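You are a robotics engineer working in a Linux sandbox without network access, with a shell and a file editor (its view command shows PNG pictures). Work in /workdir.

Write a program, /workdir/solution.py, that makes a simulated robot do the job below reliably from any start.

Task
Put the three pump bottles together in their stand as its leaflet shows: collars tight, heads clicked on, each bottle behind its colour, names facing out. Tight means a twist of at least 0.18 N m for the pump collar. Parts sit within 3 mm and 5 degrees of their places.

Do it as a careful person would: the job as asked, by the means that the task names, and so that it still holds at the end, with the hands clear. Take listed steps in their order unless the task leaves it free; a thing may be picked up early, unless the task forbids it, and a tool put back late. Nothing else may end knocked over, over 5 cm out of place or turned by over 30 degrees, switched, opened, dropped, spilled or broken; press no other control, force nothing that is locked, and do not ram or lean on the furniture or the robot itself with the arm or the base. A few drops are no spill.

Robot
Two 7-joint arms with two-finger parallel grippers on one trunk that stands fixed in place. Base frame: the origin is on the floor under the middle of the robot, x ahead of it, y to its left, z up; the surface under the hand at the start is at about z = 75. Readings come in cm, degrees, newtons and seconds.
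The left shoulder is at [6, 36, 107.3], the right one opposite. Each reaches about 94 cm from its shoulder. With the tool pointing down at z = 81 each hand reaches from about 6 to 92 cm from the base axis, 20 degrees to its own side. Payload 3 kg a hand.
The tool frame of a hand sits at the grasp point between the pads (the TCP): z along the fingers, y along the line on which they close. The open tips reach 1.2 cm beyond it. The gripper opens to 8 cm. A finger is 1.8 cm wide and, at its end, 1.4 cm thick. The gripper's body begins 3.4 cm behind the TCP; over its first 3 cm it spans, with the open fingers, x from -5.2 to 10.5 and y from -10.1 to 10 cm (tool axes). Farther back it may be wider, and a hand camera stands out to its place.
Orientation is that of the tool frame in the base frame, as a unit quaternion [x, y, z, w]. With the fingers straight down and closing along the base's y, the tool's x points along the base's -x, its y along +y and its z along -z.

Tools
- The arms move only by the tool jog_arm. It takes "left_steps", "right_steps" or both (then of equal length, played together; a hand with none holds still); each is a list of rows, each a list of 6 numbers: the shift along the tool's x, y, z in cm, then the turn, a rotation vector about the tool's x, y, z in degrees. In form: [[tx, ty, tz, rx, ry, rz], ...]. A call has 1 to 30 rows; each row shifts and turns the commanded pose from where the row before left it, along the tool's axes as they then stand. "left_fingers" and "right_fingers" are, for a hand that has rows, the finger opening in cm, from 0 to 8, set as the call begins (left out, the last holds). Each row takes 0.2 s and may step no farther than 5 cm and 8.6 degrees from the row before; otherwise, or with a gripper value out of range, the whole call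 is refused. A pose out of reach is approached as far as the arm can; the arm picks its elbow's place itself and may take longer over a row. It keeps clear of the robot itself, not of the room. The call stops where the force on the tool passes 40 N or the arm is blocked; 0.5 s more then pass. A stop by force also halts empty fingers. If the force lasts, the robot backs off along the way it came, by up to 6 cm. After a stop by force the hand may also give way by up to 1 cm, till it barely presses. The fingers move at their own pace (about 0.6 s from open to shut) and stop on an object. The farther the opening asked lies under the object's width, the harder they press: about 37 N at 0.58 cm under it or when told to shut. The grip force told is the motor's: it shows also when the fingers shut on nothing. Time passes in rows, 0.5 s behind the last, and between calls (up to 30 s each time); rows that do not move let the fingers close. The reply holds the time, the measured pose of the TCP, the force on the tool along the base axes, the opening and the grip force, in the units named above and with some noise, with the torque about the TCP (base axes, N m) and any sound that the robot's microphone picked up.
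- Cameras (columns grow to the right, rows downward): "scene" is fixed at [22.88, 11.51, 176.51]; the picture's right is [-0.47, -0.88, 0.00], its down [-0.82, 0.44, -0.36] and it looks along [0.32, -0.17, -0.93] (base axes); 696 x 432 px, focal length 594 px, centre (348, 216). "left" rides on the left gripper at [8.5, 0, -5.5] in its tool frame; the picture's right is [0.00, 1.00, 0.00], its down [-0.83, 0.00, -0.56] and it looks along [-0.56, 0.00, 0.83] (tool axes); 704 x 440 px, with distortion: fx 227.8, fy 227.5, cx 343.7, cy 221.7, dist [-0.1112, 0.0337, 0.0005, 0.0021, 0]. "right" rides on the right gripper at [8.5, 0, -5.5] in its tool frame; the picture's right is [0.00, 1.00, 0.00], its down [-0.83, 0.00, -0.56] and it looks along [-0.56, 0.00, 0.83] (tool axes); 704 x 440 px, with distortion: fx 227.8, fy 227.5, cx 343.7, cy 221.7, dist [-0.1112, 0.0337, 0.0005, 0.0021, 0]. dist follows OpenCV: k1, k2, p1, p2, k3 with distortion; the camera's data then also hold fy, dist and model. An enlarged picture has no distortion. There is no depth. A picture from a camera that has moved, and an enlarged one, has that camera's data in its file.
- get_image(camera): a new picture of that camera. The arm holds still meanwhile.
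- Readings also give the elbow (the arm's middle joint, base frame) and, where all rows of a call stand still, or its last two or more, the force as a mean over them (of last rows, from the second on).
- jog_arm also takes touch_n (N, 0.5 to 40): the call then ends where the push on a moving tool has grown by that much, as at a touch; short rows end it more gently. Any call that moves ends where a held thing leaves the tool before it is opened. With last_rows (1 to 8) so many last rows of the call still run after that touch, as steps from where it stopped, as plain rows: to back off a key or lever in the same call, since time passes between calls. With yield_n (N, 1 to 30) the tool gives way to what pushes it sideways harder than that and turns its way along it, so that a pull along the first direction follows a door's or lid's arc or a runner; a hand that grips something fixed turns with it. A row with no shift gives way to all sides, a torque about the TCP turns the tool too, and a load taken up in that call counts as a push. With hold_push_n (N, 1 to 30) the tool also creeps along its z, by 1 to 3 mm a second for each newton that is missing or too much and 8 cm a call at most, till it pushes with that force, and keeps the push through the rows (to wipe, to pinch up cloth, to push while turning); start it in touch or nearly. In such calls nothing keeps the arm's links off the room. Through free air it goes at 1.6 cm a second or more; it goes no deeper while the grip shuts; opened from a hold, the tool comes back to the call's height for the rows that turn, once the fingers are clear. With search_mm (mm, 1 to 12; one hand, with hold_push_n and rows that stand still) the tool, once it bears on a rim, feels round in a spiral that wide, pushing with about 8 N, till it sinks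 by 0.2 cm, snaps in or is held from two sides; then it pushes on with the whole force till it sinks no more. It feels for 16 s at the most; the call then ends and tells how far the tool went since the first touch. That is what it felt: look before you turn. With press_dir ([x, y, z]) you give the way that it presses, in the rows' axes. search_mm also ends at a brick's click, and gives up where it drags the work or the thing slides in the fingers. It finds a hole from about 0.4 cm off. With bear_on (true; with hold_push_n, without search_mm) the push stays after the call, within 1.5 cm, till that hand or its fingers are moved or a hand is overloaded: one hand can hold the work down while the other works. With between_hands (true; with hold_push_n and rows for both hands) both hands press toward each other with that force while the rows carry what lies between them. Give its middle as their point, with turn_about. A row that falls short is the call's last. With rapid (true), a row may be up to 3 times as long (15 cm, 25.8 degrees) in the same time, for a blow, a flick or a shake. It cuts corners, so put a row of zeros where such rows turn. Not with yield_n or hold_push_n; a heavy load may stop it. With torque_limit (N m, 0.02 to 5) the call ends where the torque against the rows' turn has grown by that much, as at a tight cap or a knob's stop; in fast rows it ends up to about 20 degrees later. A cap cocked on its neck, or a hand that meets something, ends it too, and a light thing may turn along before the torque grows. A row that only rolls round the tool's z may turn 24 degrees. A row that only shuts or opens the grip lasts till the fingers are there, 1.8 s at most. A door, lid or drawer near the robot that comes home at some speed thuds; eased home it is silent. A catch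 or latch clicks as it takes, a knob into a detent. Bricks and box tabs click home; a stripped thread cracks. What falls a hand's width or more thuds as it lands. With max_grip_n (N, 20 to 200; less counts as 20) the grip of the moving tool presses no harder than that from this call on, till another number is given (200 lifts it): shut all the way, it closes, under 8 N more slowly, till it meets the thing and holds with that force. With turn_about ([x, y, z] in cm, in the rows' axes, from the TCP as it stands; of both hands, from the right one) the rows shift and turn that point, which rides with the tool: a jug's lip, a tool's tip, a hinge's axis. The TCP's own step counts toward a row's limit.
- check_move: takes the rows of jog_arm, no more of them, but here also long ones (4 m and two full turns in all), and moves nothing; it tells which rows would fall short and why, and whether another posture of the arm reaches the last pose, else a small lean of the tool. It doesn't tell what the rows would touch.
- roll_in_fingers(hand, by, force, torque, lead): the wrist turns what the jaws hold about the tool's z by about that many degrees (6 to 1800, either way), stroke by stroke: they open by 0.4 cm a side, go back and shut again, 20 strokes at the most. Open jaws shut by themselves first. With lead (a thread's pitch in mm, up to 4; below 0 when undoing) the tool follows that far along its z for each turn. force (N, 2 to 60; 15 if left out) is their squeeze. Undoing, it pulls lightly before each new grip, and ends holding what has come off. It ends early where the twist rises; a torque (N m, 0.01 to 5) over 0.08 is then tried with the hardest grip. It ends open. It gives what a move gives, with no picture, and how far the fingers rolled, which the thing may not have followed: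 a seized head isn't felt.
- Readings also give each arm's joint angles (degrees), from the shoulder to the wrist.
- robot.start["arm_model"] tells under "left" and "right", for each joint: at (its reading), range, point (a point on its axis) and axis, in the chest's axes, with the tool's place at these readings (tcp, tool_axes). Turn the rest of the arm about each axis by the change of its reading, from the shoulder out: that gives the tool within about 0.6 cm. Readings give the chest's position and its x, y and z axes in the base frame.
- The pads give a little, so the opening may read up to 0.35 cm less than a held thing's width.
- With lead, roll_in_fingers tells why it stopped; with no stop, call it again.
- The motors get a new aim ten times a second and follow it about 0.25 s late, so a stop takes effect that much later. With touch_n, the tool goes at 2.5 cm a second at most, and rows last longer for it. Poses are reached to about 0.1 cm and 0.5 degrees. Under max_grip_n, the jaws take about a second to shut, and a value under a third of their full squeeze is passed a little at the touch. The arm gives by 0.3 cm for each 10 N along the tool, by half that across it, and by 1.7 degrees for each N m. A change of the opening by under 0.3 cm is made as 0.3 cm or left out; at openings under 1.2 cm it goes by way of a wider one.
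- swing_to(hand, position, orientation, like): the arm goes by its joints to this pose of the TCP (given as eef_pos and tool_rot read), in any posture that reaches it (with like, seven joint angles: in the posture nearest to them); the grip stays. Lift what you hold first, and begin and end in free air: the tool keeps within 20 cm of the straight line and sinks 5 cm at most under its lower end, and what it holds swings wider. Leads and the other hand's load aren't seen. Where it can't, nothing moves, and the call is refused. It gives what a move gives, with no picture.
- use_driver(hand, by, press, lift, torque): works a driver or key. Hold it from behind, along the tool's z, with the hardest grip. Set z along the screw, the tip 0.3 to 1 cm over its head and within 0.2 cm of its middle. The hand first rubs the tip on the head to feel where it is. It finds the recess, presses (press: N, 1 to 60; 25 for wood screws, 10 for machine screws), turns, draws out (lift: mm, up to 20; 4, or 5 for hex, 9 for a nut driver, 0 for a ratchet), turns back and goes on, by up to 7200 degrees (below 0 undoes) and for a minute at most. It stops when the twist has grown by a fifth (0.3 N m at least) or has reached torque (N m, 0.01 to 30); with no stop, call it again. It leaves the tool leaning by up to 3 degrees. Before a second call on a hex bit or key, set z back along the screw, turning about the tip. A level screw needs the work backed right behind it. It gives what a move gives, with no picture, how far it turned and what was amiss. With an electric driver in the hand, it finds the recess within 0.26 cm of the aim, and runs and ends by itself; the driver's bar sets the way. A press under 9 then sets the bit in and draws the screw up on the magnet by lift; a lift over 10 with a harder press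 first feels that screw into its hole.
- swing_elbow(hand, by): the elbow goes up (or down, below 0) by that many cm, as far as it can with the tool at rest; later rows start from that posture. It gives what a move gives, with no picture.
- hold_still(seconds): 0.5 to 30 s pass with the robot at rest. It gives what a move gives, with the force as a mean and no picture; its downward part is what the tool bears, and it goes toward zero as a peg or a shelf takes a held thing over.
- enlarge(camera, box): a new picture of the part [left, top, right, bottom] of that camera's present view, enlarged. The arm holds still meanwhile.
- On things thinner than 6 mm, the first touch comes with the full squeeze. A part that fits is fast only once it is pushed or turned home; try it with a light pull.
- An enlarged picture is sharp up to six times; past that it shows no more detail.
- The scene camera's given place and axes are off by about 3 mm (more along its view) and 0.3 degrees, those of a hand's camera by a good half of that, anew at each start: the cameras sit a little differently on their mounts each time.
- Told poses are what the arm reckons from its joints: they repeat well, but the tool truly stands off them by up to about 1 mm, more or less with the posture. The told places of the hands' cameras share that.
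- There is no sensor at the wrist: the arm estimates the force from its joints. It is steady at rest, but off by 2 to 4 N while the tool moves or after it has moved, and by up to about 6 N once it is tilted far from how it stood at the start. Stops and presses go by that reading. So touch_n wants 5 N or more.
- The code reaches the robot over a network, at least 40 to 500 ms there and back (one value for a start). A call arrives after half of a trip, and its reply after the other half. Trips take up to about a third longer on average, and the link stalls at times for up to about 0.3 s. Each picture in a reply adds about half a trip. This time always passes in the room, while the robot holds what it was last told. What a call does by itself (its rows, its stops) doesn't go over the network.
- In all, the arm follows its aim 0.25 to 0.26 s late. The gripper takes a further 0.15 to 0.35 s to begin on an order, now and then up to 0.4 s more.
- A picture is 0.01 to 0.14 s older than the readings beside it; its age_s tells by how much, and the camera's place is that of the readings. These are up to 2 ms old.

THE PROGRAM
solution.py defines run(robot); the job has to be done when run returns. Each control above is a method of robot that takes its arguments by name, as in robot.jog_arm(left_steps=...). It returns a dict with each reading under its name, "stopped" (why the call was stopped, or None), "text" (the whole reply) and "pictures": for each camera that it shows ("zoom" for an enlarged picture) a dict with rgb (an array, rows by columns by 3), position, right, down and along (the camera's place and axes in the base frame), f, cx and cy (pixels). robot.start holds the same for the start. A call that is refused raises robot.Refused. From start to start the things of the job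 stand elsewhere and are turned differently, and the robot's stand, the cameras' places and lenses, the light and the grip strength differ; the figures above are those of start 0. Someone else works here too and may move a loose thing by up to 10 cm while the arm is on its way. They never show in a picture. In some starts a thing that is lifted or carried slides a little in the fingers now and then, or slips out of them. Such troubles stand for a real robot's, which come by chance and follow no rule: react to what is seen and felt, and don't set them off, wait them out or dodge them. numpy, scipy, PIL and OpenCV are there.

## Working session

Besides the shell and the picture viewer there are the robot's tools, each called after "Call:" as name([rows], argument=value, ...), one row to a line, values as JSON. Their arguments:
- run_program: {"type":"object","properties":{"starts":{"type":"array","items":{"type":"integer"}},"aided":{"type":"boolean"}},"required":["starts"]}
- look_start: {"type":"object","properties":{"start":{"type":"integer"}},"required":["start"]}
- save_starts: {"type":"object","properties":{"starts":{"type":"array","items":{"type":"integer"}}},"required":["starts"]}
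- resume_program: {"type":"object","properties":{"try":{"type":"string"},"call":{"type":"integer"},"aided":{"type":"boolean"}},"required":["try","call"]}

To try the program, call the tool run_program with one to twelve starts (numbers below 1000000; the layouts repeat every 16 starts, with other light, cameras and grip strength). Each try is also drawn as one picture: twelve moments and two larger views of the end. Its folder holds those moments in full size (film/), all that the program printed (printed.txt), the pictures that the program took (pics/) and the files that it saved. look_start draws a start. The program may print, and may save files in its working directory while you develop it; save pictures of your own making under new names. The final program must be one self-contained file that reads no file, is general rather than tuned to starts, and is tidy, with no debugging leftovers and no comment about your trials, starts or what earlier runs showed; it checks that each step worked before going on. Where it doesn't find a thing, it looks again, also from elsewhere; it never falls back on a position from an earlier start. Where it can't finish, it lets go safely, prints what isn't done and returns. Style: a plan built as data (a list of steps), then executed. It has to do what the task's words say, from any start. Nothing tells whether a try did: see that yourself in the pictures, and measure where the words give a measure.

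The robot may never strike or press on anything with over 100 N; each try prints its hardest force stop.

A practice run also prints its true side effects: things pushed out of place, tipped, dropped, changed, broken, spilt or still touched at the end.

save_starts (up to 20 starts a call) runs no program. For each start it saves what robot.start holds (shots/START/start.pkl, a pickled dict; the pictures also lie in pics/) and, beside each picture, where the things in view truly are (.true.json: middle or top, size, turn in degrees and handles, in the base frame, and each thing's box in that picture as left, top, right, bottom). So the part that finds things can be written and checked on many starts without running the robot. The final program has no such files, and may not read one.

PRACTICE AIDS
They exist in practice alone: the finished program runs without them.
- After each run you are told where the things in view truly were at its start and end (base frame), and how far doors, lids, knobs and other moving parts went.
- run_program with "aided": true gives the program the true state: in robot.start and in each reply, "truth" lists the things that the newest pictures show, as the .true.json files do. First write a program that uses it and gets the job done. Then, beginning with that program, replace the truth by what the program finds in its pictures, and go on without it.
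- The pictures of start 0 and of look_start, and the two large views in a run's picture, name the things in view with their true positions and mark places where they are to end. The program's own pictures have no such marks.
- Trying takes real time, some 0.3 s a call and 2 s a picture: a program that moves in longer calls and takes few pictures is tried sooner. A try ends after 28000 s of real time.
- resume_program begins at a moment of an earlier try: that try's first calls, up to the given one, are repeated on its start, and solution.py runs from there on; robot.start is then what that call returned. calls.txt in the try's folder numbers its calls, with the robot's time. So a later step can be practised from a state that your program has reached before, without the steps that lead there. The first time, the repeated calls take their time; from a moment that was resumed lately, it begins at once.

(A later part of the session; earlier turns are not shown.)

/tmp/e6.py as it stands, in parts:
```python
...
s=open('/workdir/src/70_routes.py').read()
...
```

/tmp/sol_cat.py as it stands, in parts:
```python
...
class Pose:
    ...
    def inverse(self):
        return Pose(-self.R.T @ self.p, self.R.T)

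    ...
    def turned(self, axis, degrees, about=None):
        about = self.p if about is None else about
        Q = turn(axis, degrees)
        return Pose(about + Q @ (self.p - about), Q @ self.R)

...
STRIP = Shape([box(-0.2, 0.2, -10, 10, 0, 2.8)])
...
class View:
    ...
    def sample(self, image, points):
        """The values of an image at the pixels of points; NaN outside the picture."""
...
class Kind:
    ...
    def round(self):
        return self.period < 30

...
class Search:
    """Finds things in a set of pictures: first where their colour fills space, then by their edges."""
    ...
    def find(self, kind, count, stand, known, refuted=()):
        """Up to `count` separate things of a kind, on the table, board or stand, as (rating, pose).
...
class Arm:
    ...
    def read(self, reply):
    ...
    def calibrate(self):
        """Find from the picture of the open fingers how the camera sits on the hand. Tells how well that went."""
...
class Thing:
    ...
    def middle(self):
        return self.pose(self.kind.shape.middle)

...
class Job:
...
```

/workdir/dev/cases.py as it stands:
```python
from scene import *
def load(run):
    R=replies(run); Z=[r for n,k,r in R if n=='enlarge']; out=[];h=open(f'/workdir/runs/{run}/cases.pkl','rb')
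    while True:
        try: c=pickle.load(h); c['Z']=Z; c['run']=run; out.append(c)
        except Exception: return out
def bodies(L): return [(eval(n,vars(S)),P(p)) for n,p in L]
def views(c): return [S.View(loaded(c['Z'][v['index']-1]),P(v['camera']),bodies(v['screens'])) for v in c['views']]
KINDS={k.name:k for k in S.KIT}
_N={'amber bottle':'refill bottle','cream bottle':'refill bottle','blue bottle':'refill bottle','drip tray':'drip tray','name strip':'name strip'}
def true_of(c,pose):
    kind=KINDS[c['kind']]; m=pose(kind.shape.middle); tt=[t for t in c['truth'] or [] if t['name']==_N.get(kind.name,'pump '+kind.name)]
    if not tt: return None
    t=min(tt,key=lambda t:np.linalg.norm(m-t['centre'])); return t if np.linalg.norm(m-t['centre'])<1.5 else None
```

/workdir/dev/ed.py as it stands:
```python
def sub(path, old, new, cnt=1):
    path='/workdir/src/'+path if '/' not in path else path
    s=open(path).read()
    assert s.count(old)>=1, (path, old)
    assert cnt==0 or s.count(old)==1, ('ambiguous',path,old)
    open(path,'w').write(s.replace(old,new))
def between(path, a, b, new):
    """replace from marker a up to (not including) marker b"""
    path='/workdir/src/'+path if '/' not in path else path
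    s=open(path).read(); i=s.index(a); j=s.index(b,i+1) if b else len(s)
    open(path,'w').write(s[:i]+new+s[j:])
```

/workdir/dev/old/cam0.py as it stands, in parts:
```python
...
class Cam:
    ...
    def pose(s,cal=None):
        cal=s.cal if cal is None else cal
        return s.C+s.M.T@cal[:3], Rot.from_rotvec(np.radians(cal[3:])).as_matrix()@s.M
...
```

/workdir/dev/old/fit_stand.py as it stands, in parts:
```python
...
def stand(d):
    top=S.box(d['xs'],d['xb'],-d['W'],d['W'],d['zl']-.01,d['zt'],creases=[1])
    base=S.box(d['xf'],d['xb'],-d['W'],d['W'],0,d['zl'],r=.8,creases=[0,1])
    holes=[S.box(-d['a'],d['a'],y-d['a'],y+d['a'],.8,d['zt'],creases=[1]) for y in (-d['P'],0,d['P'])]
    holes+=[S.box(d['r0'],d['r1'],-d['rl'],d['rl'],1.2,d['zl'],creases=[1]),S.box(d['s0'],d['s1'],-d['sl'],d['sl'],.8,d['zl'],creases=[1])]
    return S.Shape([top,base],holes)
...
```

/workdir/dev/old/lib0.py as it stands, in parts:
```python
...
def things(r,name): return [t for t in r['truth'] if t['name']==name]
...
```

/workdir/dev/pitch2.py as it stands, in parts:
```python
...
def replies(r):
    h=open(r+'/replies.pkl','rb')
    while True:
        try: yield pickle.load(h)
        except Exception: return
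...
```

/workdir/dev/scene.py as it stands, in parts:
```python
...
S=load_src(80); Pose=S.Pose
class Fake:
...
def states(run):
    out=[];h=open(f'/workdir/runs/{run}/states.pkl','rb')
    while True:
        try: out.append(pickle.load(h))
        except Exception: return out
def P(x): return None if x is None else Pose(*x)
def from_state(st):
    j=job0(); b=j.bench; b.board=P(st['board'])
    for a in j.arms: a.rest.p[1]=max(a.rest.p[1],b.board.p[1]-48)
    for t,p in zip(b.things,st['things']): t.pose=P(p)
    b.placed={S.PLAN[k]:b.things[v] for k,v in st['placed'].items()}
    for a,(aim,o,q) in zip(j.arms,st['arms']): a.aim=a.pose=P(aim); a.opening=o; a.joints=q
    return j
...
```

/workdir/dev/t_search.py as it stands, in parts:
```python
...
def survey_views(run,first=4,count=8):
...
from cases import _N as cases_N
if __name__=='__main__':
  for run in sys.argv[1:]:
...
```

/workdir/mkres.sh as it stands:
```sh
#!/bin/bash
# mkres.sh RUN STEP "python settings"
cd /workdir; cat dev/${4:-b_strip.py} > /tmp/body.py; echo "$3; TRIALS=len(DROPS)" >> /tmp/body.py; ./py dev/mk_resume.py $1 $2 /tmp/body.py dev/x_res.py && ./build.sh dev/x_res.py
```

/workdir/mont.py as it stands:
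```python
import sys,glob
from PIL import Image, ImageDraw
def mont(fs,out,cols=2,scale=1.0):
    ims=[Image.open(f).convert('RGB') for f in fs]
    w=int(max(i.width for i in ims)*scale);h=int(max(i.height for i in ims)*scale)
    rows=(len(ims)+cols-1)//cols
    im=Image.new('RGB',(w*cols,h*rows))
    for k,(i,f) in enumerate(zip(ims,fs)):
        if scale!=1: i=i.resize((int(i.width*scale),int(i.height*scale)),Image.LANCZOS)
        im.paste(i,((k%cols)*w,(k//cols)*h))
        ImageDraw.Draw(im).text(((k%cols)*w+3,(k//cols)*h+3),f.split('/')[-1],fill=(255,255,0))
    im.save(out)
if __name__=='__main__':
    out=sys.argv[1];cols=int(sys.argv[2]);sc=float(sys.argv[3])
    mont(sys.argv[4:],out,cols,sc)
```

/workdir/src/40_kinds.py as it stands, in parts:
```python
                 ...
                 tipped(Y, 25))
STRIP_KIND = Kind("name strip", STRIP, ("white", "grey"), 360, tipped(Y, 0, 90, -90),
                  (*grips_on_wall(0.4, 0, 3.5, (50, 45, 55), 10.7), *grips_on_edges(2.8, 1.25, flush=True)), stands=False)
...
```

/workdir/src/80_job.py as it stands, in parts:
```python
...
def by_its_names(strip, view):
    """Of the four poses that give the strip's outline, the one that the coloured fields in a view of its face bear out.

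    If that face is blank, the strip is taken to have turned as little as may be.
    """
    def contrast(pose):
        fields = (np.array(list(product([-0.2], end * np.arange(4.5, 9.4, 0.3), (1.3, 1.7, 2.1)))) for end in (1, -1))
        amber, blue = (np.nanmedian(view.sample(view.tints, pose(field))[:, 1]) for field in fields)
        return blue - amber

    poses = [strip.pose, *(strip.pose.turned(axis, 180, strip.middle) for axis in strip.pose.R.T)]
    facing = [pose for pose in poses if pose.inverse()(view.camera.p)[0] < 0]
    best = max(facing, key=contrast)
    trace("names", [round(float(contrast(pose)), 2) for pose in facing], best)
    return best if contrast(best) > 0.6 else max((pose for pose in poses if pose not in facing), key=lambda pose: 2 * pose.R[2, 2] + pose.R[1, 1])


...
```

```bash
cd /workdir; grep -v -E "route|settled" runs/034_start144/log.txt | cut -c1-230 | head -70; ls runs/034_start144 | grep '^k' | head -12
```

```text
[4 p1 1455s] calibrated right <[0.06 0.18 0.1 ] yaw -0.1 lean 0.0> 0.97
[6 p1 1460s] swung right <[ 42.   -52.05 109.97] yaw 180.0 lean 179.9> [-11.5 -29.  -11.3 142.7  -5.8  65.9 -19. ]
[8 p2 1463s] calibrated left <[ 0.18 -0.08 -0.55] yaw 0.0 lean 0.0> 0.97
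[13 p3 1470s] names [-0.97, 1.24] <[43.43 15.99 76.47] yaw -0.3 lean 0.0>
[25 p6 1480s] relocated name strip <[43.45 15.92 76.17] yaw -0.2 lean 0.5> moved [ 0.03 -0.07 -0.3 ] 0 0.98 
[33 p6 1490s] gripped name strip 0.30 [ 3.3  0.6 -2. ]
[39 p6 1499s] DROPPED 0 (-8, 4, 2, 8)
[39 p6 1499s] STEP put in the name strip
[57 p14 1523s] found stand [(0.32, [63.6, -9.1, 76.4], 1), (0.13, [63.6, -2.3, 76.4], 1)]
[57 p14 1523s] found name strip [(0.41, [48.0, -4.0, 76.2], 1), (0.0, [33.3, 35.3, 75.7], 102)]
[61 p15 1536s] names [-0.12, 0.55] <[48.   -3.96 76.22] yaw -6.8 lean 0.0>
[62 p15 1536s] transfer name strip <[48.   -3.96 76.22] yaw 173.2 lean 0.0> right cost 0.00 open 2.00 height 0.00
[74 p18 1548s] relocated name strip <[47.87 -3.65 76.24] yaw 173.1 lean 0.8> moved [-0.13  0.31  0.02] 0 0.30 
[74 p18 1548s] relocated name strip <[47.84 -3.84 76.24] yaw 173.1 lean 0.7> moved [-0.16  0.12  0.03] 0.30 0.31 
[74 p18 1548s] TROUBLE put in the name strip the name strip is not where it was
[74 p18 1548s] STEP put in the name strip
[92 p26 1572s] found stand [(0.31, [63.7, -9.1, 76.5], 1), (0.13, [63.7, -2.3, 76.4], 1)]
[92 p26 1572s] found name strip [(0.42, [47.8, -5.1, 76.2], 1), (0.0, [33.2, 41.3, 75.5], 102)]
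[96 p27 1584s] names [0.03, 0.07] <[47.76 -5.07 79.02] yaw 0.0 lean 180.0>
[98 p27 1588s] transfer name strip <[47.76 -5.07 76.22] yaw 174.4 lean 0.0> right cost 0.00 open 2.00 height 0.00
[110 p30 1600s] relocated name strip <[47.4  -5.52 76.28] yaw 174.7 lean 0.7> moved [-0.36 -0.45  0.06] 0 0.57 
[110 p30 1600s] relocated name strip <[47.27 -5.05 76.71] yaw 173.1 lean 0.2> moved [-0.49  0.02  0.49] 0.30 0.78 
[118 p30 1610s] gripped name strip 0.00 [ 2.1 -0.9  1.1]
[118 p30 1610s] TROUBLE put in the name strip the fingers did not get the name strip
[118 p30 1610s] STEP put in the name strip
[154 p46 1666s] found stand [(0.31, [63.7, -9.1, 76.3], 1), (0.12, [63.7, -2.3, 76.3], 1)]
[154 p46 1666s] found name strip [(0.41, [47.2, -5.0, 76.3], 93), (0.28, [35.8, 40.3, 75.0], 0)]
[158 p47 1685s] names [-0.24, 0.33] <[47.25 -5.03 76.41] yaw -7.2 lean 90.0>
[160 p47 1690s] offer name strip <[50.03 -5.38 76.41] yaw -7.2 lean 90.0> left at <[48.53  0.48 88.58] yaw 60.0 lean 63.0> [1.25 0.   1.4 ] [ 0.   -9.32  3.5 ]
[173 p50 1711s] relocated name strip <[50.14 -5.38 76.39] yaw -6.8 lean 89.7> moved [ 0.11 -0.01 -0.03] 0 0.98 
[181 p50 1722s] stop left stopped in row 8 (left hand): the force on the tool changed by as much as was asked; the c [48.81 -5.18 77.43] for [48.76 -5.21 77.04] [1.6 0.2 0.9]
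[182 p50 1723s] gripped name strip 2.67 [ 2.4 -0.6 -0.9]
[187 p51 1732s] hold name strip kept [-0.05  0.   -0.12] 0.10 slid [ 0.12  0.02 -0.19] 0.18 [0.95 0.96] 
[196 p51 1746s] gripped name strip 0.30 [0.3 1.8 1.5]
[209 p55 1761s] hold name strip kept [ 0.03 -0.01 -0.01] 0.20 slid [-0.24 -0.01  0.08] 1.38 [0.99 0.98] 
[209 p55 1761s] relocated stand <[63.73 -8.79 76.21] yaw -0.1 lean 0.3> moved [0.02 0.07 0.08] 0 0.95 
[216 p56 1776s] short left [ 42.49  51.79 110.13] for [ 42.  52. 110.] 0.43 [-35.  -28.1  10.5 141.8   5.2  66.2 -28.3]
[216 p56 1776s] sighted name strip stand [ 0.02 -0.3   0.02] 0.90 part [ 0.    0.39 -0.18] 0.07 0.97 
[219 p56 1780s] stop right stopped in row 5 (right hand): the force on the tool changed by as much as was asked; the  [ 55.93 -18.47  82.19] for [ 55.92 -18.79  81.29] [1.1 0.7 0.3]
[219 p56 1780s] inserted name strip height 0.75 end 0.00 [1.1 0.7 0.3] 
[229 p60 1787s] hold name strip kept [-0.04  0.01  0.01] 0.23 slid [-0.49  0.01  0.1 ] 2.48 [0.97 1.  ] 
[229 p60 1787s] relocated stand <[63.7  -8.79 76.23] yaw -0.0 lean 0.4> moved [-0.03  0.    0.01] 0 0.95 
[236 p61 1802s] sighted name strip stand [ 0.06 -0.35  0.01] 0.90 part [ 0.   -0.12 -0.33] 2.35 0.96 
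[242 p61 1810s] stop right stopped in row 6 (right hand): the force on the tool changed by as much as was asked; the  [ 55.92 -18.56  82.17] for [ 55.91 -18.83  81.24] [1.2 0.3 1.4]
[242 p61 1810s] inserted name strip height 0.78 end 0.00 [1.2 0.3 1.4] 
[252 p65 1816s] hold name strip kept [-0.05  0.    0.02] 0.30 slid [-0.3   0.   -0.01] 1.31 [0.99 0.99] 
[252 p65 1816s] relocated stand <[63.7  -8.76 76.26] yaw -0.1 lean 0.2> moved [0.   0.03 0.03] 0 0.95 
[259 p66 1831s] sighted name strip stand [ 0.04 -0.34 -0.03] 0.90 part [ 0.    0.11 -0.05] 0.08 0.93 
[263 p66 1837s] stop right stopped in row 6 (right hand): the force on the tool changed by as much as was asked; the  [ 55.9  -18.84  82.17] for [ 55.91 -19.09  81.36] [0.9 1.3 1.7]
[263 p66 1837s] inserted name strip height 0.68 end 0.00 [0.9 1.3 1.7] 
[273 p70 1843s] hold name strip kept [-0.06  0.    0.01] 0.29 slid [-0.28  0.    0.02] 1.31 [1.   0.99] 
[273 p70 1843s] relocated stand <[63.7  -8.81 76.23] yaw -0.0 lean 0.3> moved [ 0.   -0.05 -0.03] 0 0.94 
[276 p70 1850s] short left [49.43 -8.84 93.29] for [49.9  -8.78 93.13] 0.41 [  0.5  32.7  50.3 108.5 -31.   53.4  65.3]
[281 p71 1860s] swung left <[ 42.    52.02 110.  ] yaw 126.9 lean 179.7> [ -1.1 -30.4 -20.5 142.5 -10.9  66.8 -14.4]
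[281 p71 1860s] sighted name strip stand [ 0.06 -0.31  0.07] 0.90 part [-0.   -0.14  0.13] 0.20 0.96 
[285 p71 1867s] stop right stopped in row 10 (right hand): the force on the tool changed by as much as was asked; the [ 55.96 -18.58  81.39] for [ 55.92 -18.63  81.22] [1.3 1.3 2.4]
[285 p71 1867s] inserted name strip height 0.01 end 0.00 [1.3 1.3 2.4] 
[300 p74 1885s] relocated stand <[63.76 -8.85 76.16] yaw -0.2 lean 0.5> moved [ 0.06 -0.04 -0.07] 0 0.84 
[300 p74 1885s] names [-0.01, 0.0] <[55.97 -8.8  80.51] yaw 109.6 lean 179.5>
[300 p74 1885s] relocated name strip <[55.97 -9.05 77.64] yaw 179.9 lean 0.1> moved [-0.02 -0.23 -0.06] 0.75 0.94 
[300 p74 1885s] CHECK put in the name strip <[-0.02 -0.23 -0.06] yaw -179.9 lean 0.6> spin -179.90 end 0.00
[300 p74 1885s] TROUBLE put in the name strip the name strip does not sit in its place
[300 p74 1885s] STEP put in the name strip
[335 p90 1937s] found stand [(0.31, [63.6, -9.0, 76.5], 0), (0.08, [63.8, 0.1, 76.2], 1)]
[339 p91 1948s] names [-0.02, 0.0] <[55.97 -9.05 77.64] yaw -0.1 lean 0.1>
[340 p91 1948s] transfer name strip <[55.97 -9.05 77.64] yaw 179.9 lean 0.1> right cost 0.00 open 2.00 height 0.00
[353 p94 1962s] relocated name strip <[56.   -9.09 77.58] yaw 179.9 lean 0.2> moved [ 0.03 -0.04 -0.06] 0 0.95 
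[360 p94 1970s] gripped name strip 0.32 [0.4 0.2 1.6]
[372 p98 1987s] hold name strip kept [ 0.04 -0.01 -0.  ] 0.23 slid [-0.23 -0.01  0.12] 1.57 [0.95 1.  ] 
[372 p98 1987s] relocated stand <[63.71 -8.82 76.23] yaw -0.1 lean 0.3> moved [-0.04  0.03  0.09] 0 0.96 
k001_p6_name_strip.jpg
k002_p18_name_strip.jpg
k003_p18_name_strip.jpg
k004_p30_name_strip.jpg
k005_p30_name_strip.jpg
k006_p50_name_strip.jpg
k007_p51_held_name_strip.jpg
k008_p55_held_name_strip.jpg
k009_p55_stand.jpg
k010_p56_sighted.jpg
k011_p60_held_name_strip.jpg
k012_p60_stand.jpg
```

```bash
cd /workdir; d=runs/034_start144; python3 mont.py v/a.png 2 0.5 $d/k002* $d/k004* $d/k006* $d/k007* $d/k010* $d/k008*; sed -n '1,200p' $d/calls.txt | grep enlarge | sed -n '1,3p'; ls $d/pics | sort -n | grep png | sed -n '14,16p;46,48p'; grep -v -E "route|settled" $d/log.txt | cut -c1-230 | tail -14
```

```text
4 3.5 s enlarge
5 4.0 s enlarge
7 5.5 s enlarge
1181_zoom.png
1183_zoom.png
1188_zoom.png
1280_zoom.png
1282_zoom.png
1286_zoom.png
[405 p104 2035s] inserted name strip height 0.84 end 0.00 [-0.4  0.1  2.1] 
[415 p108 2041s] hold name strip kept [-0.04  0.    0.03] 0.26 slid [-0.03  0.    0.12] 0.23 [0.99 1.  ] 
[415 p108 2041s] relocated stand <[63.73 -8.79 76.23] yaw -0.0 lean 0.5> moved [ 0.01  0.01 -0.02] 0 0.96 
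[422 p109 2057s] sighted name strip stand [ 0.04 -0.29 -0.05] 0.91 part [ 0.    0.04 -0.08] 0.07 0.94 
[429 p109 2067s] stop right stopped in row 10 (right hand): the force on the tool changed by as much as was asked; the [ 55.91 -18.35  81.17] for [ 55.93 -18.45  81.03] [0.7 0.3 2.2]
[429 p109 2067s] inserted name strip height -0.02 end 0.00 [0.7 0.3 2.2] 
[444 p112 2085s] relocated stand <[63.73 -8.8  76.19] yaw -0.0 lean 0.3> moved [-0.   -0.01 -0.04] 0 0.69 
[444 p112 2085s] relocated stand <[63.73 -9.01 76.14] yaw -0.0 lean 0.1> moved [-0.   -0.22 -0.09] 0.30 0.88 
[444 p112 2085s] names [-1.04, 1.34] <[55.96 -9.01 80.53] yaw 164.6 lean 179.9>
[444 p112 2085s] relocated name strip <[55.94 -8.97 80.47] yaw -73.9 lean 179.8> moved [-0.02  0.03 -0.07] 0.75 0.91 
[444 p112 2085s] CHECK put in the name strip <[-0.02  0.03  2.73] yaw -28.9 lean 179.8> spin -28.94 end 2.77
[444 p112 2085s] TROUBLE put in the name strip the name strip does not sit in its place
[444 p112 2085s] RESULT 0 False
[446 p112 2094s] cpu 69.90
```

View /workdir/v/a.png

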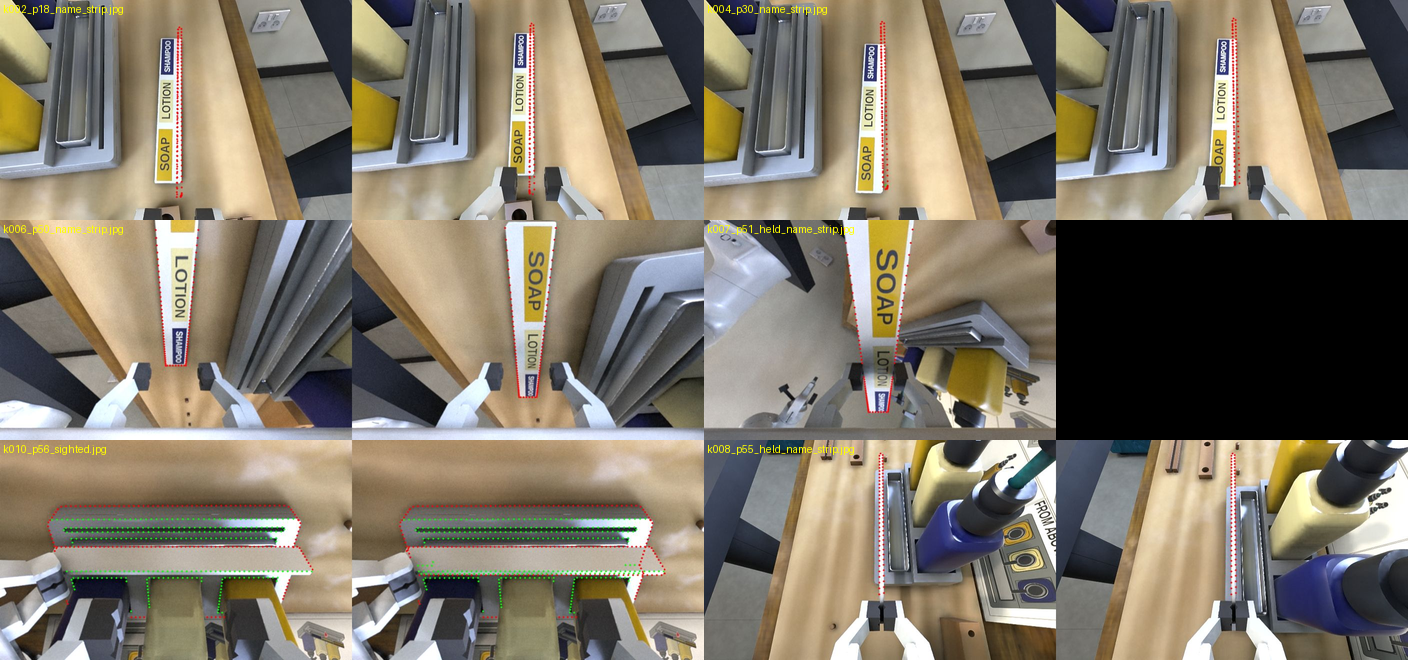

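```bash
cd /workdir; cat dev/tools.py | head -40; python3 mont.py v/a.png 2 0.7 runs/034_start144/pics/1286_zoom.png runs/034_start144/pics/1282_zoom.png runs/034_start144/pics/1280_zoom.png runs/034_start144/pics/1288_zoom.png 2>&1; ls runs/034_start144/pics | sort -n | grep png | sed -n '1,4p;44,50p'
```

```text
import json,glob,os,sys
import numpy as np, cv2
np.set_printoptions(precision=3, suppress=True, linewidth=170)
def load_src(upto=99):
    g={'__name__':'sol'}
    import types; m=types.ModuleType('sol'); sys.modules['sol']=m
    src=''.join(open(f).read() for f in sorted(glob.glob('/workdir/src/*.py')) if int(os.path.basename(f)[:2])<=upto)
    open('/tmp/sol_cat.py','w').write(src)
    m.trace=m.sketch=m.compare=lambda *a:None
    exec(compile(src,'/tmp/sol_cat.py','exec'),m.__dict__); return m
def pic(path):
    d=json.load(open(path[:-4]+'.json')); d['rgb']=cv2.imread(path)[...,::-1].copy(); return d
def draw(S,view,items,gain=1.0,up=1):
    im=np.clip(view.rgb[...,::-1]*gain,0,255).astype(np.uint8).copy()
    if up!=1: im=cv2.resize(im,None,fx=up,fy=up,interpolation=cv2.INTER_CUBIC)
    for shape,pose in items:
        e=S.edges_of(shape,pose,view)
        for p,o in zip(e.pixels,e.outline):
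            cv2.circle(im,tuple((((p+.5)*up-.5)*16).round().astype(int)),14,(0,0,255) if o else (0,255,0),-1,cv2.LINE_AA,4)
    return im
def sheet(ims,out,cols=2,scale=1):
    h=max(i.shape[0] for i in ims);w=max(i.shape[1] for i in ims);rows=-(-len(ims)//cols)
    s=np.zeros((h*rows,w*cols,3),np.uint8)
    for k,i in enumerate(ims): s[k//cols*h:k//cols*h+i.shape[0],k%cols*w:k%cols*w+i.shape[1]]=i
    if scale!=1: s=cv2.resize(s,None,fx=scale,fy=scale,interpolation=cv2.INTER_AREA)
    cv2.imwrite(out,s)
import pickle
def replies(run):
    out=[];f=open(f'/workdir/runs/{run}/replies.pkl','rb'); zs=iter(sorted(glob.glob(f'/workdir/runs/{run}/pics/*_zoom.png'),key=lambda p:int(os.path.basename(p).split('_')[0])))
    while True:
        try: name,kw,r=pickle.load(f)
        except (EOFError,pickle.UnpicklingError): break
        if name=='enlarge': r['pictures']['zoom']['path']=next(zs,None)
        out.append((name,kw,r))
    return out
def loaded(r):
    z=dict(r['pictures']['zoom']); z['rgb']=cv2.imread(z['path'])[...,::-1].copy(); return z
Traceback (most recent call last):
  File "/workdir/mont.py", line 15, in <module>
    mont(sys.argv[4:],out,cols,sc)
    ~~~~^^^^^^^^^^^^^^^^^^^^^^^^^^
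  File "/workdir/mont.py", line 4, in mont
    ims=[Image.open(f).convert('RGB') for f in fs]
         ~~~~~~~~~~^^^
FileNotFoundError: [Errno 2] No such file or directory: 'runs/034_start144/pics/1288_zoom.png'
1126_zoom.png
1130_zoom.png
1134_zoom.png
1139_zoom.png
1276_zoom.png
1278_zoom.png
1280_zoom.png
1282_zoom.png
1286_zoom.png
1292_zoom.png
1299_zoom.png
```

```bash
cd /workdir; P=runs/034_start144/pics; python3 mont.py v/a.png 3 0.6 $P/1286_zoom.png $(ls $P/*zoom.png | sort -t/ -k4 -n | sed -n '7,14p')
```

```text
(no output)
```

View /workdir/v/a.png

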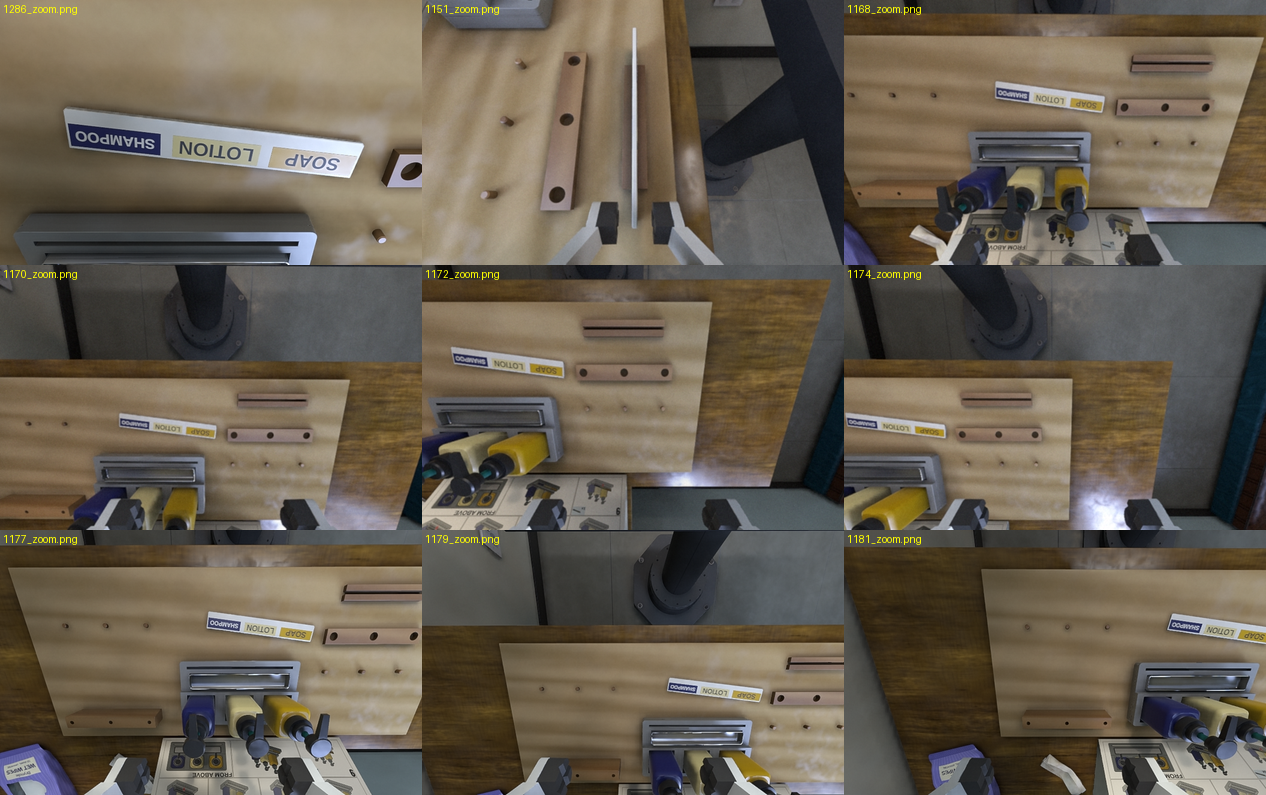

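```bash
cd /workdir; cat > dev/t_names.py <<'E'
from cases import *
import glob
def m(view,pose):
    f=(np.array(list(S.product([-0.2], end*np.arange(4.5,9.4,0.3),(1.3,1.7,2.1)))) for end in (1,-1))
    a,b=(np.nanmedian(view.sample(view.tints,pose(x)),axis=0) for x in f); return a[0]-b[0],b[1]-a[1]
rows=[]
for run in sorted(glob.glob('/workdir/runs/03[2-4]_*')+glob.glob('/workdir/runs/030_*')):
    for c in load(run.split('/')[-1]):
        if c['what']=='relocate' and c['kind']=='name strip' and len(c['views'])==3:
            v=views(c)[0 if c['caller']=='take' else -1]; p=P(c['pose']); mid=p(S.STRIP.middle)
            ps=[q for q in [p,*(p.turned(a,180,mid) for a in p.R.T)] if q.inverse()(v.camera.p)[0]<0]
            r=max((m(v,q) for q in ps),key=sum); rows.append((sum(r),r,run[-12:],c['caller'],round(p.lean)))
rows.sort()
for r in rows[:16]+rows[-2:]: print('%.2f'%r[0],np.round(r[1],2),*r[2:])
print(len(rows))
E
./py dev/t_names.py; cat dev/t_tray.py
```

```text
-0.06 [-0.41  0.35] 033_start144 take 0
0.09 [0.09 0.01] 034_start144 take 0
0.12 [ 0.15 -0.03] 034_start144 take 90
0.18 [ 0.2  -0.02] 033_start144 take 90
0.45 [0.41 0.04] 034_start144 take 0
0.98 [-0.26  1.24] 034_start144 take 0
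0.98 [-0.25  1.23] 032_start147 take 0
1.02 [-0.21  1.23] 032_start144 take 0
1.03 [-0.45  1.49] 030_start131 check 1
1.03 [-0.2   1.23] 030_start136 take 0
1.07 [0.91 0.16] 034_start144 check 180
1.09 [0.9  0.19] 033_start144 check 180
1.09 [0.92 0.17] 034_start144 check 0
1.11 [-0.24  1.35] 030_start134 take 0
1.11 [-0.13  1.24] 032_start146 take 0
1.11 [-0.34  1.45] 032_start148 check 0
2.14 [0.34 1.81] 032_start154 check 0
2.28 [0.34 1.93] 032_start145 check 1
58
from t_search import *
import dataclasses
def trial(run,first):
    j,vs=survey_views(run,4,first-4+8); vs=vs[-8:]; b=j.bench
    st=[s for s in states(run) if s['tag'][1]==(0 if first==4 else 18)][0]; b2=from_state(st).bench
    out=''
    for paints in (("white","grey"),("white","grey","steel"),("white","grey","steel","dark")):
        k=dataclasses.replace(S.TRAY_KIND,paints=paints); s=S.Search(vs,b2.board)
        known=[t.body for t in b2.things[1:] if t.pose and (first>4 and t.kind is not S.TRAY_KIND or t.kind in(S.AMBER,S.CREAM,S.BLUE))]
        f=s.find(k,2,[b2.stand.body],known)
        out+=' | '+' '.join('%.2f@%s'%(q,p.p[:2].round().astype(int).tolist()) for q,p in f)
    print(run[4:],[t['centre'][:2] for t in truth(int(run.split('start')[1])) if t['name']=='drip tray'],out,flush=True)
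for a in sys.argv[1:]:
    r,f=a.split(':'); trial(r,int(f))
```

```bash
cd /workdir; cat > /tmp/e.py <<'E'
from ed import *
sub('/workdir/dev/tools.py','''    return out
def loaded''','''    extra=list(zs); Z=[r for n,k,r in out if n=='enlarge']
    if extra:
        paths=[r['pictures']['zoom']['path'] for r in Z]+extra
        for r,p in zip(Z,paths[len(extra):]): r['pictures']['zoom']['path']=p
    return out
def loaded''')
E
./py /tmp/e.py; ./py dev/t_names.py; cat dev/t_search.py | head -30
```

```text
0.09 [ 0.09 -0.  ] 034_start144 take 0
0.17 [ 0.19 -0.01] 034_start144 check 0
0.46 [ 0.46 -0.  ] 033_start144 take 90
0.91 [-0.54  1.45] 033_start144 check 180
0.96 [-0.2   1.17] 033_start144 take 0
0.98 [-0.25  1.23] 032_start147 take 0
1.00 [-0.25  1.26] 034_start144 take 0
1.02 [-0.21  1.23] 032_start144 take 0
1.03 [-0.45  1.49] 030_start131 check 1
1.03 [-0.2   1.23] 030_start136 take 0
1.03 [0.66 0.38] 034_start144 take 90
1.11 [-0.24  1.35] 030_start134 take 0
1.11 [-0.13  1.24] 032_start146 take 0
1.11 [-0.34  1.45] 032_start148 check 0
1.12 [-0.38  1.5 ] 032_start153 take 0
1.12 [-0.26  1.38] 032_start146 check 0
2.14 [0.34 1.81] 032_start154 check 0
2.28 [0.34 1.93] 032_start145 check 1
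58
"""re-run the first survey of some runs offline and compare with the truth"""
from cases import *
import time
def survey_views(run,first=4,count=8):
    R=replies(run); fake=Fake(); fake.start=R[0][2]
    for k in('left','right'): fake.start['pictures'][k]['rgb']=np.zeros((440,704,3))
    j=S.Job(fake); out=[]; n=0
    for name,kw,r in R[1:]:
        if name=='enlarge':
            arm=j.arms[kw['camera']=='right']; pic=loaded(r); n+=1
            class Rb:
                def enlarge(s,**k): return {'pictures':{'zoom':pic}}
            arm.robot=Rb()
            if n<=first and not arm.calibrated: arm.calibrated=arm.calibrate(); continue
            out.append((n,arm.enlarge((0,0,1,1)),r.get('truth')))
            if n>=first+count: break
        elif 'left_eef_pos' in r:
            for a in j.arms: a.read(r)
    j.bench.board=S.find_board([v for n,v,_ in out if n<=4])[0]
    return j,[v for n,v,_ in out if n>first]
def report(j,n):
    T=list(truth(n)); bad=[]
    for th in j.bench.things[1:]:
        if not th.pose: bad.append(f'{th.kind.name} MISSING'); continue
        tt=[t for t in T if t['name']==cases_N.get(th.kind.name,'pump '+th.kind.name)]
        if not tt or th.kind.name in('collar','head'): continue
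        t=min(tt,key=lambda t:np.linalg.norm(th.middle-t['centre'])); e=th.middle-t['centre']
        if np.linalg.norm(e)>0.45 or abs(th.pose.lean-t['tilt'])>8: bad.append(f"{th.kind.name} {th.middle.round(1)} err {e.round(1)} lean {th.pose.lean:.0f}/{t['tilt']}")
    return bad
from cases import _N as cases_N
```

```bash
cd /workdir; cat > dev/t_strip.py <<'E'
from t_search import *
import dataclasses,glob
def resumed_views(run,base,last):
    """the eight pictures up to number `last` of a resumed run"""
    R=replies(run); fake=Fake(); fake.start=replies(base)[0][2]
    for k in('left','right'): fake.start['pictures'][k]['rgb']=np.zeros((440,704,3))
    j=S.Job(fake); out=[]; n=0
    for name,kw,r in R[1:]:
        if name=='enlarge':
            arm=j.arms[kw['camera']=='right']; n+=1
            if n>2 and not last-8<n<=last: continue
            pic=loaded(r)
            class Rb:
                def enlarge(s,**k): return {'pictures':{'zoom':pic}}
            arm.robot=Rb()
            if n<=2: arm.calibrate()
            else: out.append(arm.enlarge((0,0,1,1)))
        elif 'left_eef_pos' in r:
            for a in j.arms: a.read(r)
    return out
def trial(vs,b2,known,label):
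    out=''
    for paints in PS:
        k=dataclasses.replace(S.STRIP_KIND,paints=paints); s=S.Search(vs,b2.board); t0=time.time()
        f=s.find(k,2,[b2.stand.body],known)
        out+=' | '+' '.join('%.2f@%s/%.0f'%(q,p(S.STRIP.middle)[:2].round().astype(int).tolist(),p.lean) for q,p in f)
    print(label,out,flush=True)
PS=(("white","grey"),("white","grey","amber","blue"),("white","grey","amber","blue","cream"),("white","grey","amber","blue","cream","steel"))
if __name__=='__main__':
  for a in sys.argv[1:]:
    if ':' in a:
        run,base,last=a.split(':'); b2=from_state([s for s in states(base) if s['tag'][1]==19][0]).bench
        trial(resumed_views(run,base,int(last)),b2,[t.body for t in b2.placed.values()],a)
    else:
        j,vs=survey_views(a); b2=from_state(states(a)[0]).bench
        trial(vs,b2,[t.body for t in b2.things[1:5]],a[4:]+str(b2.things[5].middle[:2].round()))
E
./py dev/t_strip.py 033_start144:032_start144:21 034_start144:032_start144:14 034_start144:032_start144:26 032_start144 032_start145 032_start146 032_start147 032_start148 032_start150 032_start152 032_start154
```

```text
033_start144:032_start144:21  | 0.71@[49, -5]/88 0.36@[48, -10]/90 | 0.70@[49, -5]/88 0.36@[48, -10]/90 | 0.70@[49, -5]/88 0.35@[48, -10]/90 | 0.70@[49, -5]/88 0.35@[48, -10]/90
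034_start144:032_start144:14  | 0.45@[48, -5]/1 0.31@[48, 0]/1 | 0.48@[49, -5]/92 0.29@[48, 0]/1 | 0.53@[49, -5]/92 0.27@[48, -11]/86 | 0.55@[49, -5]/92 0.29@[48, -11]/86
034_start144:032_start144:26  | 0.43@[48, -5]/0 0.28@[47, -10]/1 | 0.49@[49, -5]/90 0.30@[48, -10]/92 | 0.53@[49, -5]/89 0.30@[48, -10]/88 | 0.56@[49, -5]/89 0.32@[48, -10]/92
start144[43. 16.]  | 0.69@[43, 16]/1 0.41@[43, 21]/1 | 0.69@[43, 16]/1 0.41@[43, 21]/1 | 0.69@[43, 16]/1 0.40@[43, 21]/1 | 0.67@[43, 16]/1 0.39@[43, 21]/1
start145[53. 16.]  | 0.61@[53, 16]/2 0.42@[53, 21]/2 | 0.61@[53, 16]/2 0.42@[53, 21]/2 | 0.61@[53, 16]/2 0.40@[53, 21]/2 | 0.59@[53, 16]/2 0.39@[53, 21]/2
start146[38. 21.]  | 0.75@[38, 21]/1 0.44@[38, 26]/1 | 0.75@[38, 21]/1 0.44@[38, 26]/1 | 0.74@[38, 21]/1 0.43@[38, 26]/1 | 0.74@[38, 21]/1 0.39@[38, 15]/1
start147[43. 21.]  | 0.64@[43, 21]/1 0.36@[43, 26]/1 | 0.64@[43, 21]/1 0.36@[43, 26]/1 | 0.64@[43, 21]/1 0.35@[43, 26]/1 | 0.62@[43, 21]/1 0.34@[43, 26]/1
start148[54. 11.]  | 0.67@[54, 11]/1 0.44@[53, 7]/2 | 0.65@[54, 11]/1 0.42@[53, 7]/2 | 0.64@[54, 11]/1 0.42@[53, 7]/2 | 0.52@[54, 11]/1 0.32@[53, 7]/2
start150[54. 26.]  | 0.60@[54, 26]/1 0.37@[54, 30]/1 | 0.59@[54, 26]/1 0.37@[54, 30]/1 | 0.59@[54, 26]/1 0.36@[54, 30]/1 | 0.55@[54, 26]/1 0.32@[54, 30]/1
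start152[48. 16.]  | 0.77@[48, 16]/1 0.47@[48, 21]/1 | 0.77@[48, 16]/1 0.47@[48, 21]/1 | 0.76@[48, 16]/1 0.46@[48, 21]/1 | 0.75@[48, 16]/1 0.45@[48, 21]/1
start154[33. 21.]  | 0.67@[33, 21]/1 0.42@[33, 26]/2 | 0.67@[33, 21]/1 0.42@[33, 26]/2 | 0.66@[33, 21]/1 0.40@[33, 26]/2 | 0.65@[33, 21]/1 0.40@[33, 26]/2
```

```bash
cd /workdir; cat > /tmp/e.py <<'E'
from ed import *
sub('40_kinds.py','''STRIP, ("white", "grey"), 360''','''STRIP, ("white", "grey", "amber", "cream", "blue"), 360''')
sub('80_job.py','''contrast(best) > 0.6 else''','''contrast(best) > 0.18 else''')
E
./py /tmp/e.py; ./mkres.sh 032_start144 19 "SEED=1; DROPS=[(-8,4,2,8),(-10,0,2,-8),(-9,14,3,5),(-11,22,2.5,-5)]"
```

```text
call 1062
2279 solution.py
```

Call:
resume_program(try="032_start144", call=1062)

```text
start 144: the program crashed; ended at 2045 s after 413 calls; force stops 0; side effects: pb strip is still touched; picture: runs/035_start144/film.png
truly, at the start (base frame, cm): refill bottle middle [66.0, 8.5, 82.4], turned -90.0 degrees; pump chamber middle [66.0, -26.5, 82.5], turned -90.0 degrees; pump spring middle [51.9, 2.8, 77.7], turned -165.0 degrees; pump piston middle [56.8, 5.5, 78.3], turned -48.0 degrees; refill bottle middle [66.0, 16.9, 82.4], turned -86.0 degrees; pump chamber middle [66.0, -34.0, 82.5], turned -90.0 degrees; pump spring middle [41.2, 20.8, 77.7], turned 23.0 degrees; pump piston middle [40.6, 17.7, 78.3], turned -146.0 degrees; refill bottle middle [65.5, 26.5, 82.4], turned -82.0 degrees; pump chamber middle [66.0, -41.5, 82.5], turned -90.0 degrees; pump spring middle [60.6, 16.4, 77.7], turned 20.0 degrees; pump piston middle [48.1, 5.2, 78.3], turned -31.0 degrees; drip tray middle [46.5, -10.5, 77.0], turned -54.0 degrees; name strip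 middle [43.5, 16.0, 77.6], turned -90.0 degrees; pump collar middle [57.0, -26.5, 77.6], turned -90.0 degrees; pump head middle [47.1, -26.5, 77.2], turned -90.0 degrees
truly, at the end (base frame, cm): refill bottle middle [63.7, -1.7, 83.2], turned -90.0 degrees; pump piston middle [63.7, -8.9, 91.5], turned -122.0 degrees; refill bottle middle [63.7, -9.0, 83.2], turned -90.0 degrees; pump piston middle [63.8, -1.7, 91.5], turned -141.0 degrees; refill bottle middle [63.7, -16.4, 83.2], turned -90.0 degrees; drip tray middle [58.5, -9.1, 78.6], turned 90.0 degrees; name strip middle [55.9, -9.1, 81.7], turned -90.0 degrees; pump collar middle [63.7, -1.7, 89.6], turned -101.0 degrees; pump head middle [62.4, -1.7, 93.6], turned -90.0 degrees; pump collar middle [63.7, -9.0, 89.6], turned -99.0 degrees; pump head middle [62.3, -9.0, 93.7], turned -90.0 degrees; pump collar middle [63.7, -16.4, 89.6], turned -80.0 degrees; pump head middle [62.4, -16.4, 93.7], turned -90.0 degrees; pump bottle parts board middle [55.5, -9.0, 78.1], turned -90.0 degrees; bottle stand middle [61.0, -9.0, 78.0], turned -90.0 degrees; pump bottle leaflet middle [82.1, -5.0, 88.3], turned -90.0 degrees
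truly, parts that move: navy bottle lid turns from 0 (shut) to 150 (open) degrees: -0 at the start, -0 to -0 on the way, -0 at the end
trial 0 (-8, 4, 2, 8) True
trial 1 (-10, 0, 2, -8) True
trial 2 (-9, 14, 3, 5) True
Traceback (most recent call last):
  File "solution.py", line 2183, in run
    try: _run(_Rec(robot))
         ~~~~^^^^^^^^^^^^^
  File "solution.py", line 2271, in _run
    job.travel(arm,tr.tool(goal,0,arm.hold))
    ~~~~~~~~~~^^^^^^^^^^^^^^^^^^^^^^^^^^^^^^
  File "solution.py", line 1619, in travel
    self.follow(arm, goal, opening)
    ~~~~~~~~~~~^^^^^^^^^^^^^^^^^^^^
  File "solution.py", line 1625, in follow
    raise Trouble(f"there is no clear way for the {arm.side} arm")
<run_path>.Trouble: there is no clear way for the right arm
```

```bash
cd /workdir; grep -E "DROPPED|found name|names|offer|TROUBLE|inserted|CHECK|RESULT|gripped|check_move|short" runs/035_start144/log.txt | cut -c1-200 | head -60; ./py dev/t_offer.py 1 16 tray
```

```text
[13 p3 1473s] names [-0.97, 1.3] <[43.43 15.99 76.47] yaw -0.3 lean 0.0>
[29 p6 1488s] gripped name strip 0.30 [ 1.4  1.1 -2.2]
[35 p6 1497s] DROPPED 0 (-8, 4, 2, 8)
[53 p14 1522s] found name strip [(0.52, [47.3, -4.9, 76.6], 92), (0.0, [33.2, 41.3, 75.6], 101)]
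[57 p15 1535s] names [0.26, -0.31] <[47.33 -4.92 76.44] yaw -7.8 lean 90.0>
[58 p15 1535s] offer name strip <[47.33 -4.92 76.44] yaw -7.8 lean 90.0> right at <[42.37 -0.76 93.6 ] yaw 75.0 lean 63.0> [-1.25 -3.5   1.4 ] [0.   9.32 3.5 ]
[78 p18 1558s] gripped name strip 2.67 [ 1.3 -0.1  0.4]
[91 p19 1580s] gripped name strip 0.30 [ 2.3  2.1 -1.9]
[120 p24 1629s] inserted name strip height -0.03 end 0.00 [-0.3 -2.   0.4] 
[135 p27 1646s] names [1.42, -1.16] <[55.93 -9.16 77.77] yaw -0.1 lean 0.3>
[135 p27 1646s] CHECK put in the name strip <[-0.02  0.15 -0.15] yaw -0.1 lean 0.5> spin -0.09 end -0.09
[135 p27 1646s] RESULT 0 True
[139 p28 1651s] names [1.46, -1.0] <[55.9  -9.   77.61] yaw -0.2 lean 0.3>
[160 p31 1680s] gripped name strip 0.33 [2.  1.  1.8]
[166 p31 1692s] DROPPED 1 (-10, 0, 2, -8)
[184 p39 1716s] found name strip [(0.72, [42.3, -9.4, 76.5], 91), (0.38, [45.7, -14.5, 76.3], 90)]
[188 p40 1729s] names [-0.06, 0.06] <[45.13 -9.06 76.47] yaw -173.7 lean 90.0>
[189 p40 1729s] offer name strip <[45.13 -9.06 76.47] yaw 6.3 lean 90.0> left at <[48.55  0.48 88.63] yaw 60.0 lean 63.0> [1.25 0.   1.4 ] [ 0.   -9.32  3.5 ]
[206 p43 1746s] gripped name strip 2.67 [ 0.2  0.  -1.2]
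[216 p44 1764s] gripped name strip 0.30 [0.5 0.8 0.7]
[219 p44 1771s] short left [ 42.25  51.78 110.43] for [ 42.  52. 110.] 0.43 [-143.2   46.9  130.6  139.9  -34.8   77.3    6.4]
[244 p49 1811s] inserted name strip height -0.02 end 0.00 [-0.1  2.1  2. ] 
[259 p52 1828s] names [1.48, -1.2] <[55.99 -8.82 77.68] yaw -0.3 lean 0.7>
[259 p52 1828s] CHECK put in the name strip <[-0.02 -0.16 -0.08] yaw 0.2 lean 0.8> spin 0.15 end 0.02
[259 p52 1828s] RESULT 1 True
[263 p53 1833s] names [1.38, -0.99] <[55.97 -8.98 77.6 ] yaw -0.1 lean 0.1>
[285 p56 1856s] gripped name strip 0.32 [ 0.5 -1.1  1. ]
[292 p56 1868s] DROPPED 2 (-9, 14, 3, 5)
[311 p64 1893s] found name strip [(0.54, [48.7, 5.1, 76.6], 88), (0.0, [33.3, 41.6, 75.7], 99)]
[315 p65 1904s] names [-0.36, 0.31] <[45.93  4.86 76.41] yaw 5.1 lean 90.0>
[316 p65 1904s] offer name strip <[45.93  4.86 76.41] yaw 5.1 lean 90.0> left at <[46.36  0.76 93.57] yaw -75.0 lean 63.0> [-1.25  0.    1.4 ] [ 0.   -9.32  3.5 ]
[336 p68 1926s] gripped name strip 2.67 [0.3 1.7 0.5]
[346 p69 1944s] gripped name strip 0.32 [ 1.1 -1.3  0.1]
[374 p74 2000s] inserted name strip height 0.18 end 0.00 [1.1 1.6 0.4] 
[389 p77 2019s] names [1.51, -1.14] <[55.98 -9.   77.71] yaw -0.1 lean 0.1>
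[389 p77 2019s] CHECK put in the name strip <[-0.    0.02 -0.08] yaw -0.1 lean 0.3> spin -0.10 end -0.03
[389 p77 2019s] RESULT 2 True
[393 p78 2024s] names [1.41, -1.19] <[55.98 -8.98 77.63] yaw -0.2 lean 0.4>
[412 p81 2043s] gripped name strip 0.32 [-0.2  1.1  1.6]
L0 board [56. -9.] at -9,14 yaw 5 face -90 room 0.1 0.5s giver left y 0.0 head -85->-61 strain 0.3 | taker y -9 head -6 strain 0.0 at [48.  0. 89.]
L1 board [66. -9.] at -11,-2 yaw -8 face -90 room 5.0 0.5s giver right y 0.0 head 82->46 strain 0.2 | taker y 9 head -9 strain 0.0 at [58.  0. 89.]
L2 board [50. -4.] at -10,1 yaw 4 face -90 room 4.0 0.7s giver left y 0.0 head -86->-61 strain 0.3 | taker y -9 head -6 strain 0.0 at [42.  0. 89.]
L3 board [56. -4.] at -9,-5 yaw -2 face -90 room 2.5 0.6s giver left y 0.0 head -92->-61 strain 0.3 | taker y -9 head -6 strain 0.0 at [48.  0. 89.]
L4 board [ 66. -14.] at -11,-1 yaw 1 face 90 room 5.0 0.6s giver left y -3.5 head -89->-149 strain 0.6 | taker y -9 head 156 strain 1.2 at [58.  0. 94.]
L5 board [50.  1.] at -13,-7 yaw 0 face 90 room 4.4 0.7s giver left y -3.5 head -90->-134 strain 0.6 | taker y -9 head 171 strain 1.4 at [38.  0. 94.]
L6 board [66.  1.] at -12,-0 yaw 15 face -90 room 5.0 0.5s giver left y 0.0 head -75->-61 strain 0.3 | taker y -9 head -6 strain 0.0 at [54.  0. 89.]
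L7 board [50.  1.] at -6,1 yaw -6 face -90 room 3.7 0.5s giver right y 0.0 head 84->61 strain 0.3 | taker y 9 head 6 strain 0.0 at [38.  0. 94.]
L8 board [60. -9.] at -4,-14 yaw -8 face -90 room 1.1 0.4s giver right y 0.0 head 82->61 strain 0.3 | taker y 9 head 6 strain 0.0 at [48.  0. 89.]
L9 board [ 56. -14.] at -14,4 yaw -18 face 90 room 1.4 0.7s giver left y -3.5 head -108->-134 strain 0.6 | taker y -9 head 171 strain 1.5 at [48.  0. 94.]
L10 board [46. -4.] at -8,-7 yaw -14 face -90 room 2.2 0.7s giver left y 0.0 head -104->-61 strain 0.7 | taker y -9 head -6 strain 0.2 at [38.  0. 89.]
L11 board [46.  1.] at -9,8 yaw -8 face -90 room 0.4 0.9s giver right y 0.0 head 82->61 strain 0.4 | taker y 9 head 6 strain 0.0 at [34.  0. 94.]
L12 board [50. -4.] at -5,5 yaw 5 face -90 room 1.1 0.1s -- grasps 0
L13 board [50. -4.] at -5,-9 yaw 13 face 90 room 2.3 0.1s -- grasps 0
L14 board [56.  1.] at -12,-15 yaw 4 face 90 room 2.9 0.6s giver left y -3.5 head -86->-134 strain 0.6 | taker y -9 head 171 strain 1.5 at [44.  0. 94.]
L15 board [50. -4.] at -13,-1 yaw -4 face -90 room 5.0 0.7s giver left y 0.0 head -94->-61 strain 0.3 | taker y -9 head -6 strain 0.0 at [42.  0. 89.]
14 16
```

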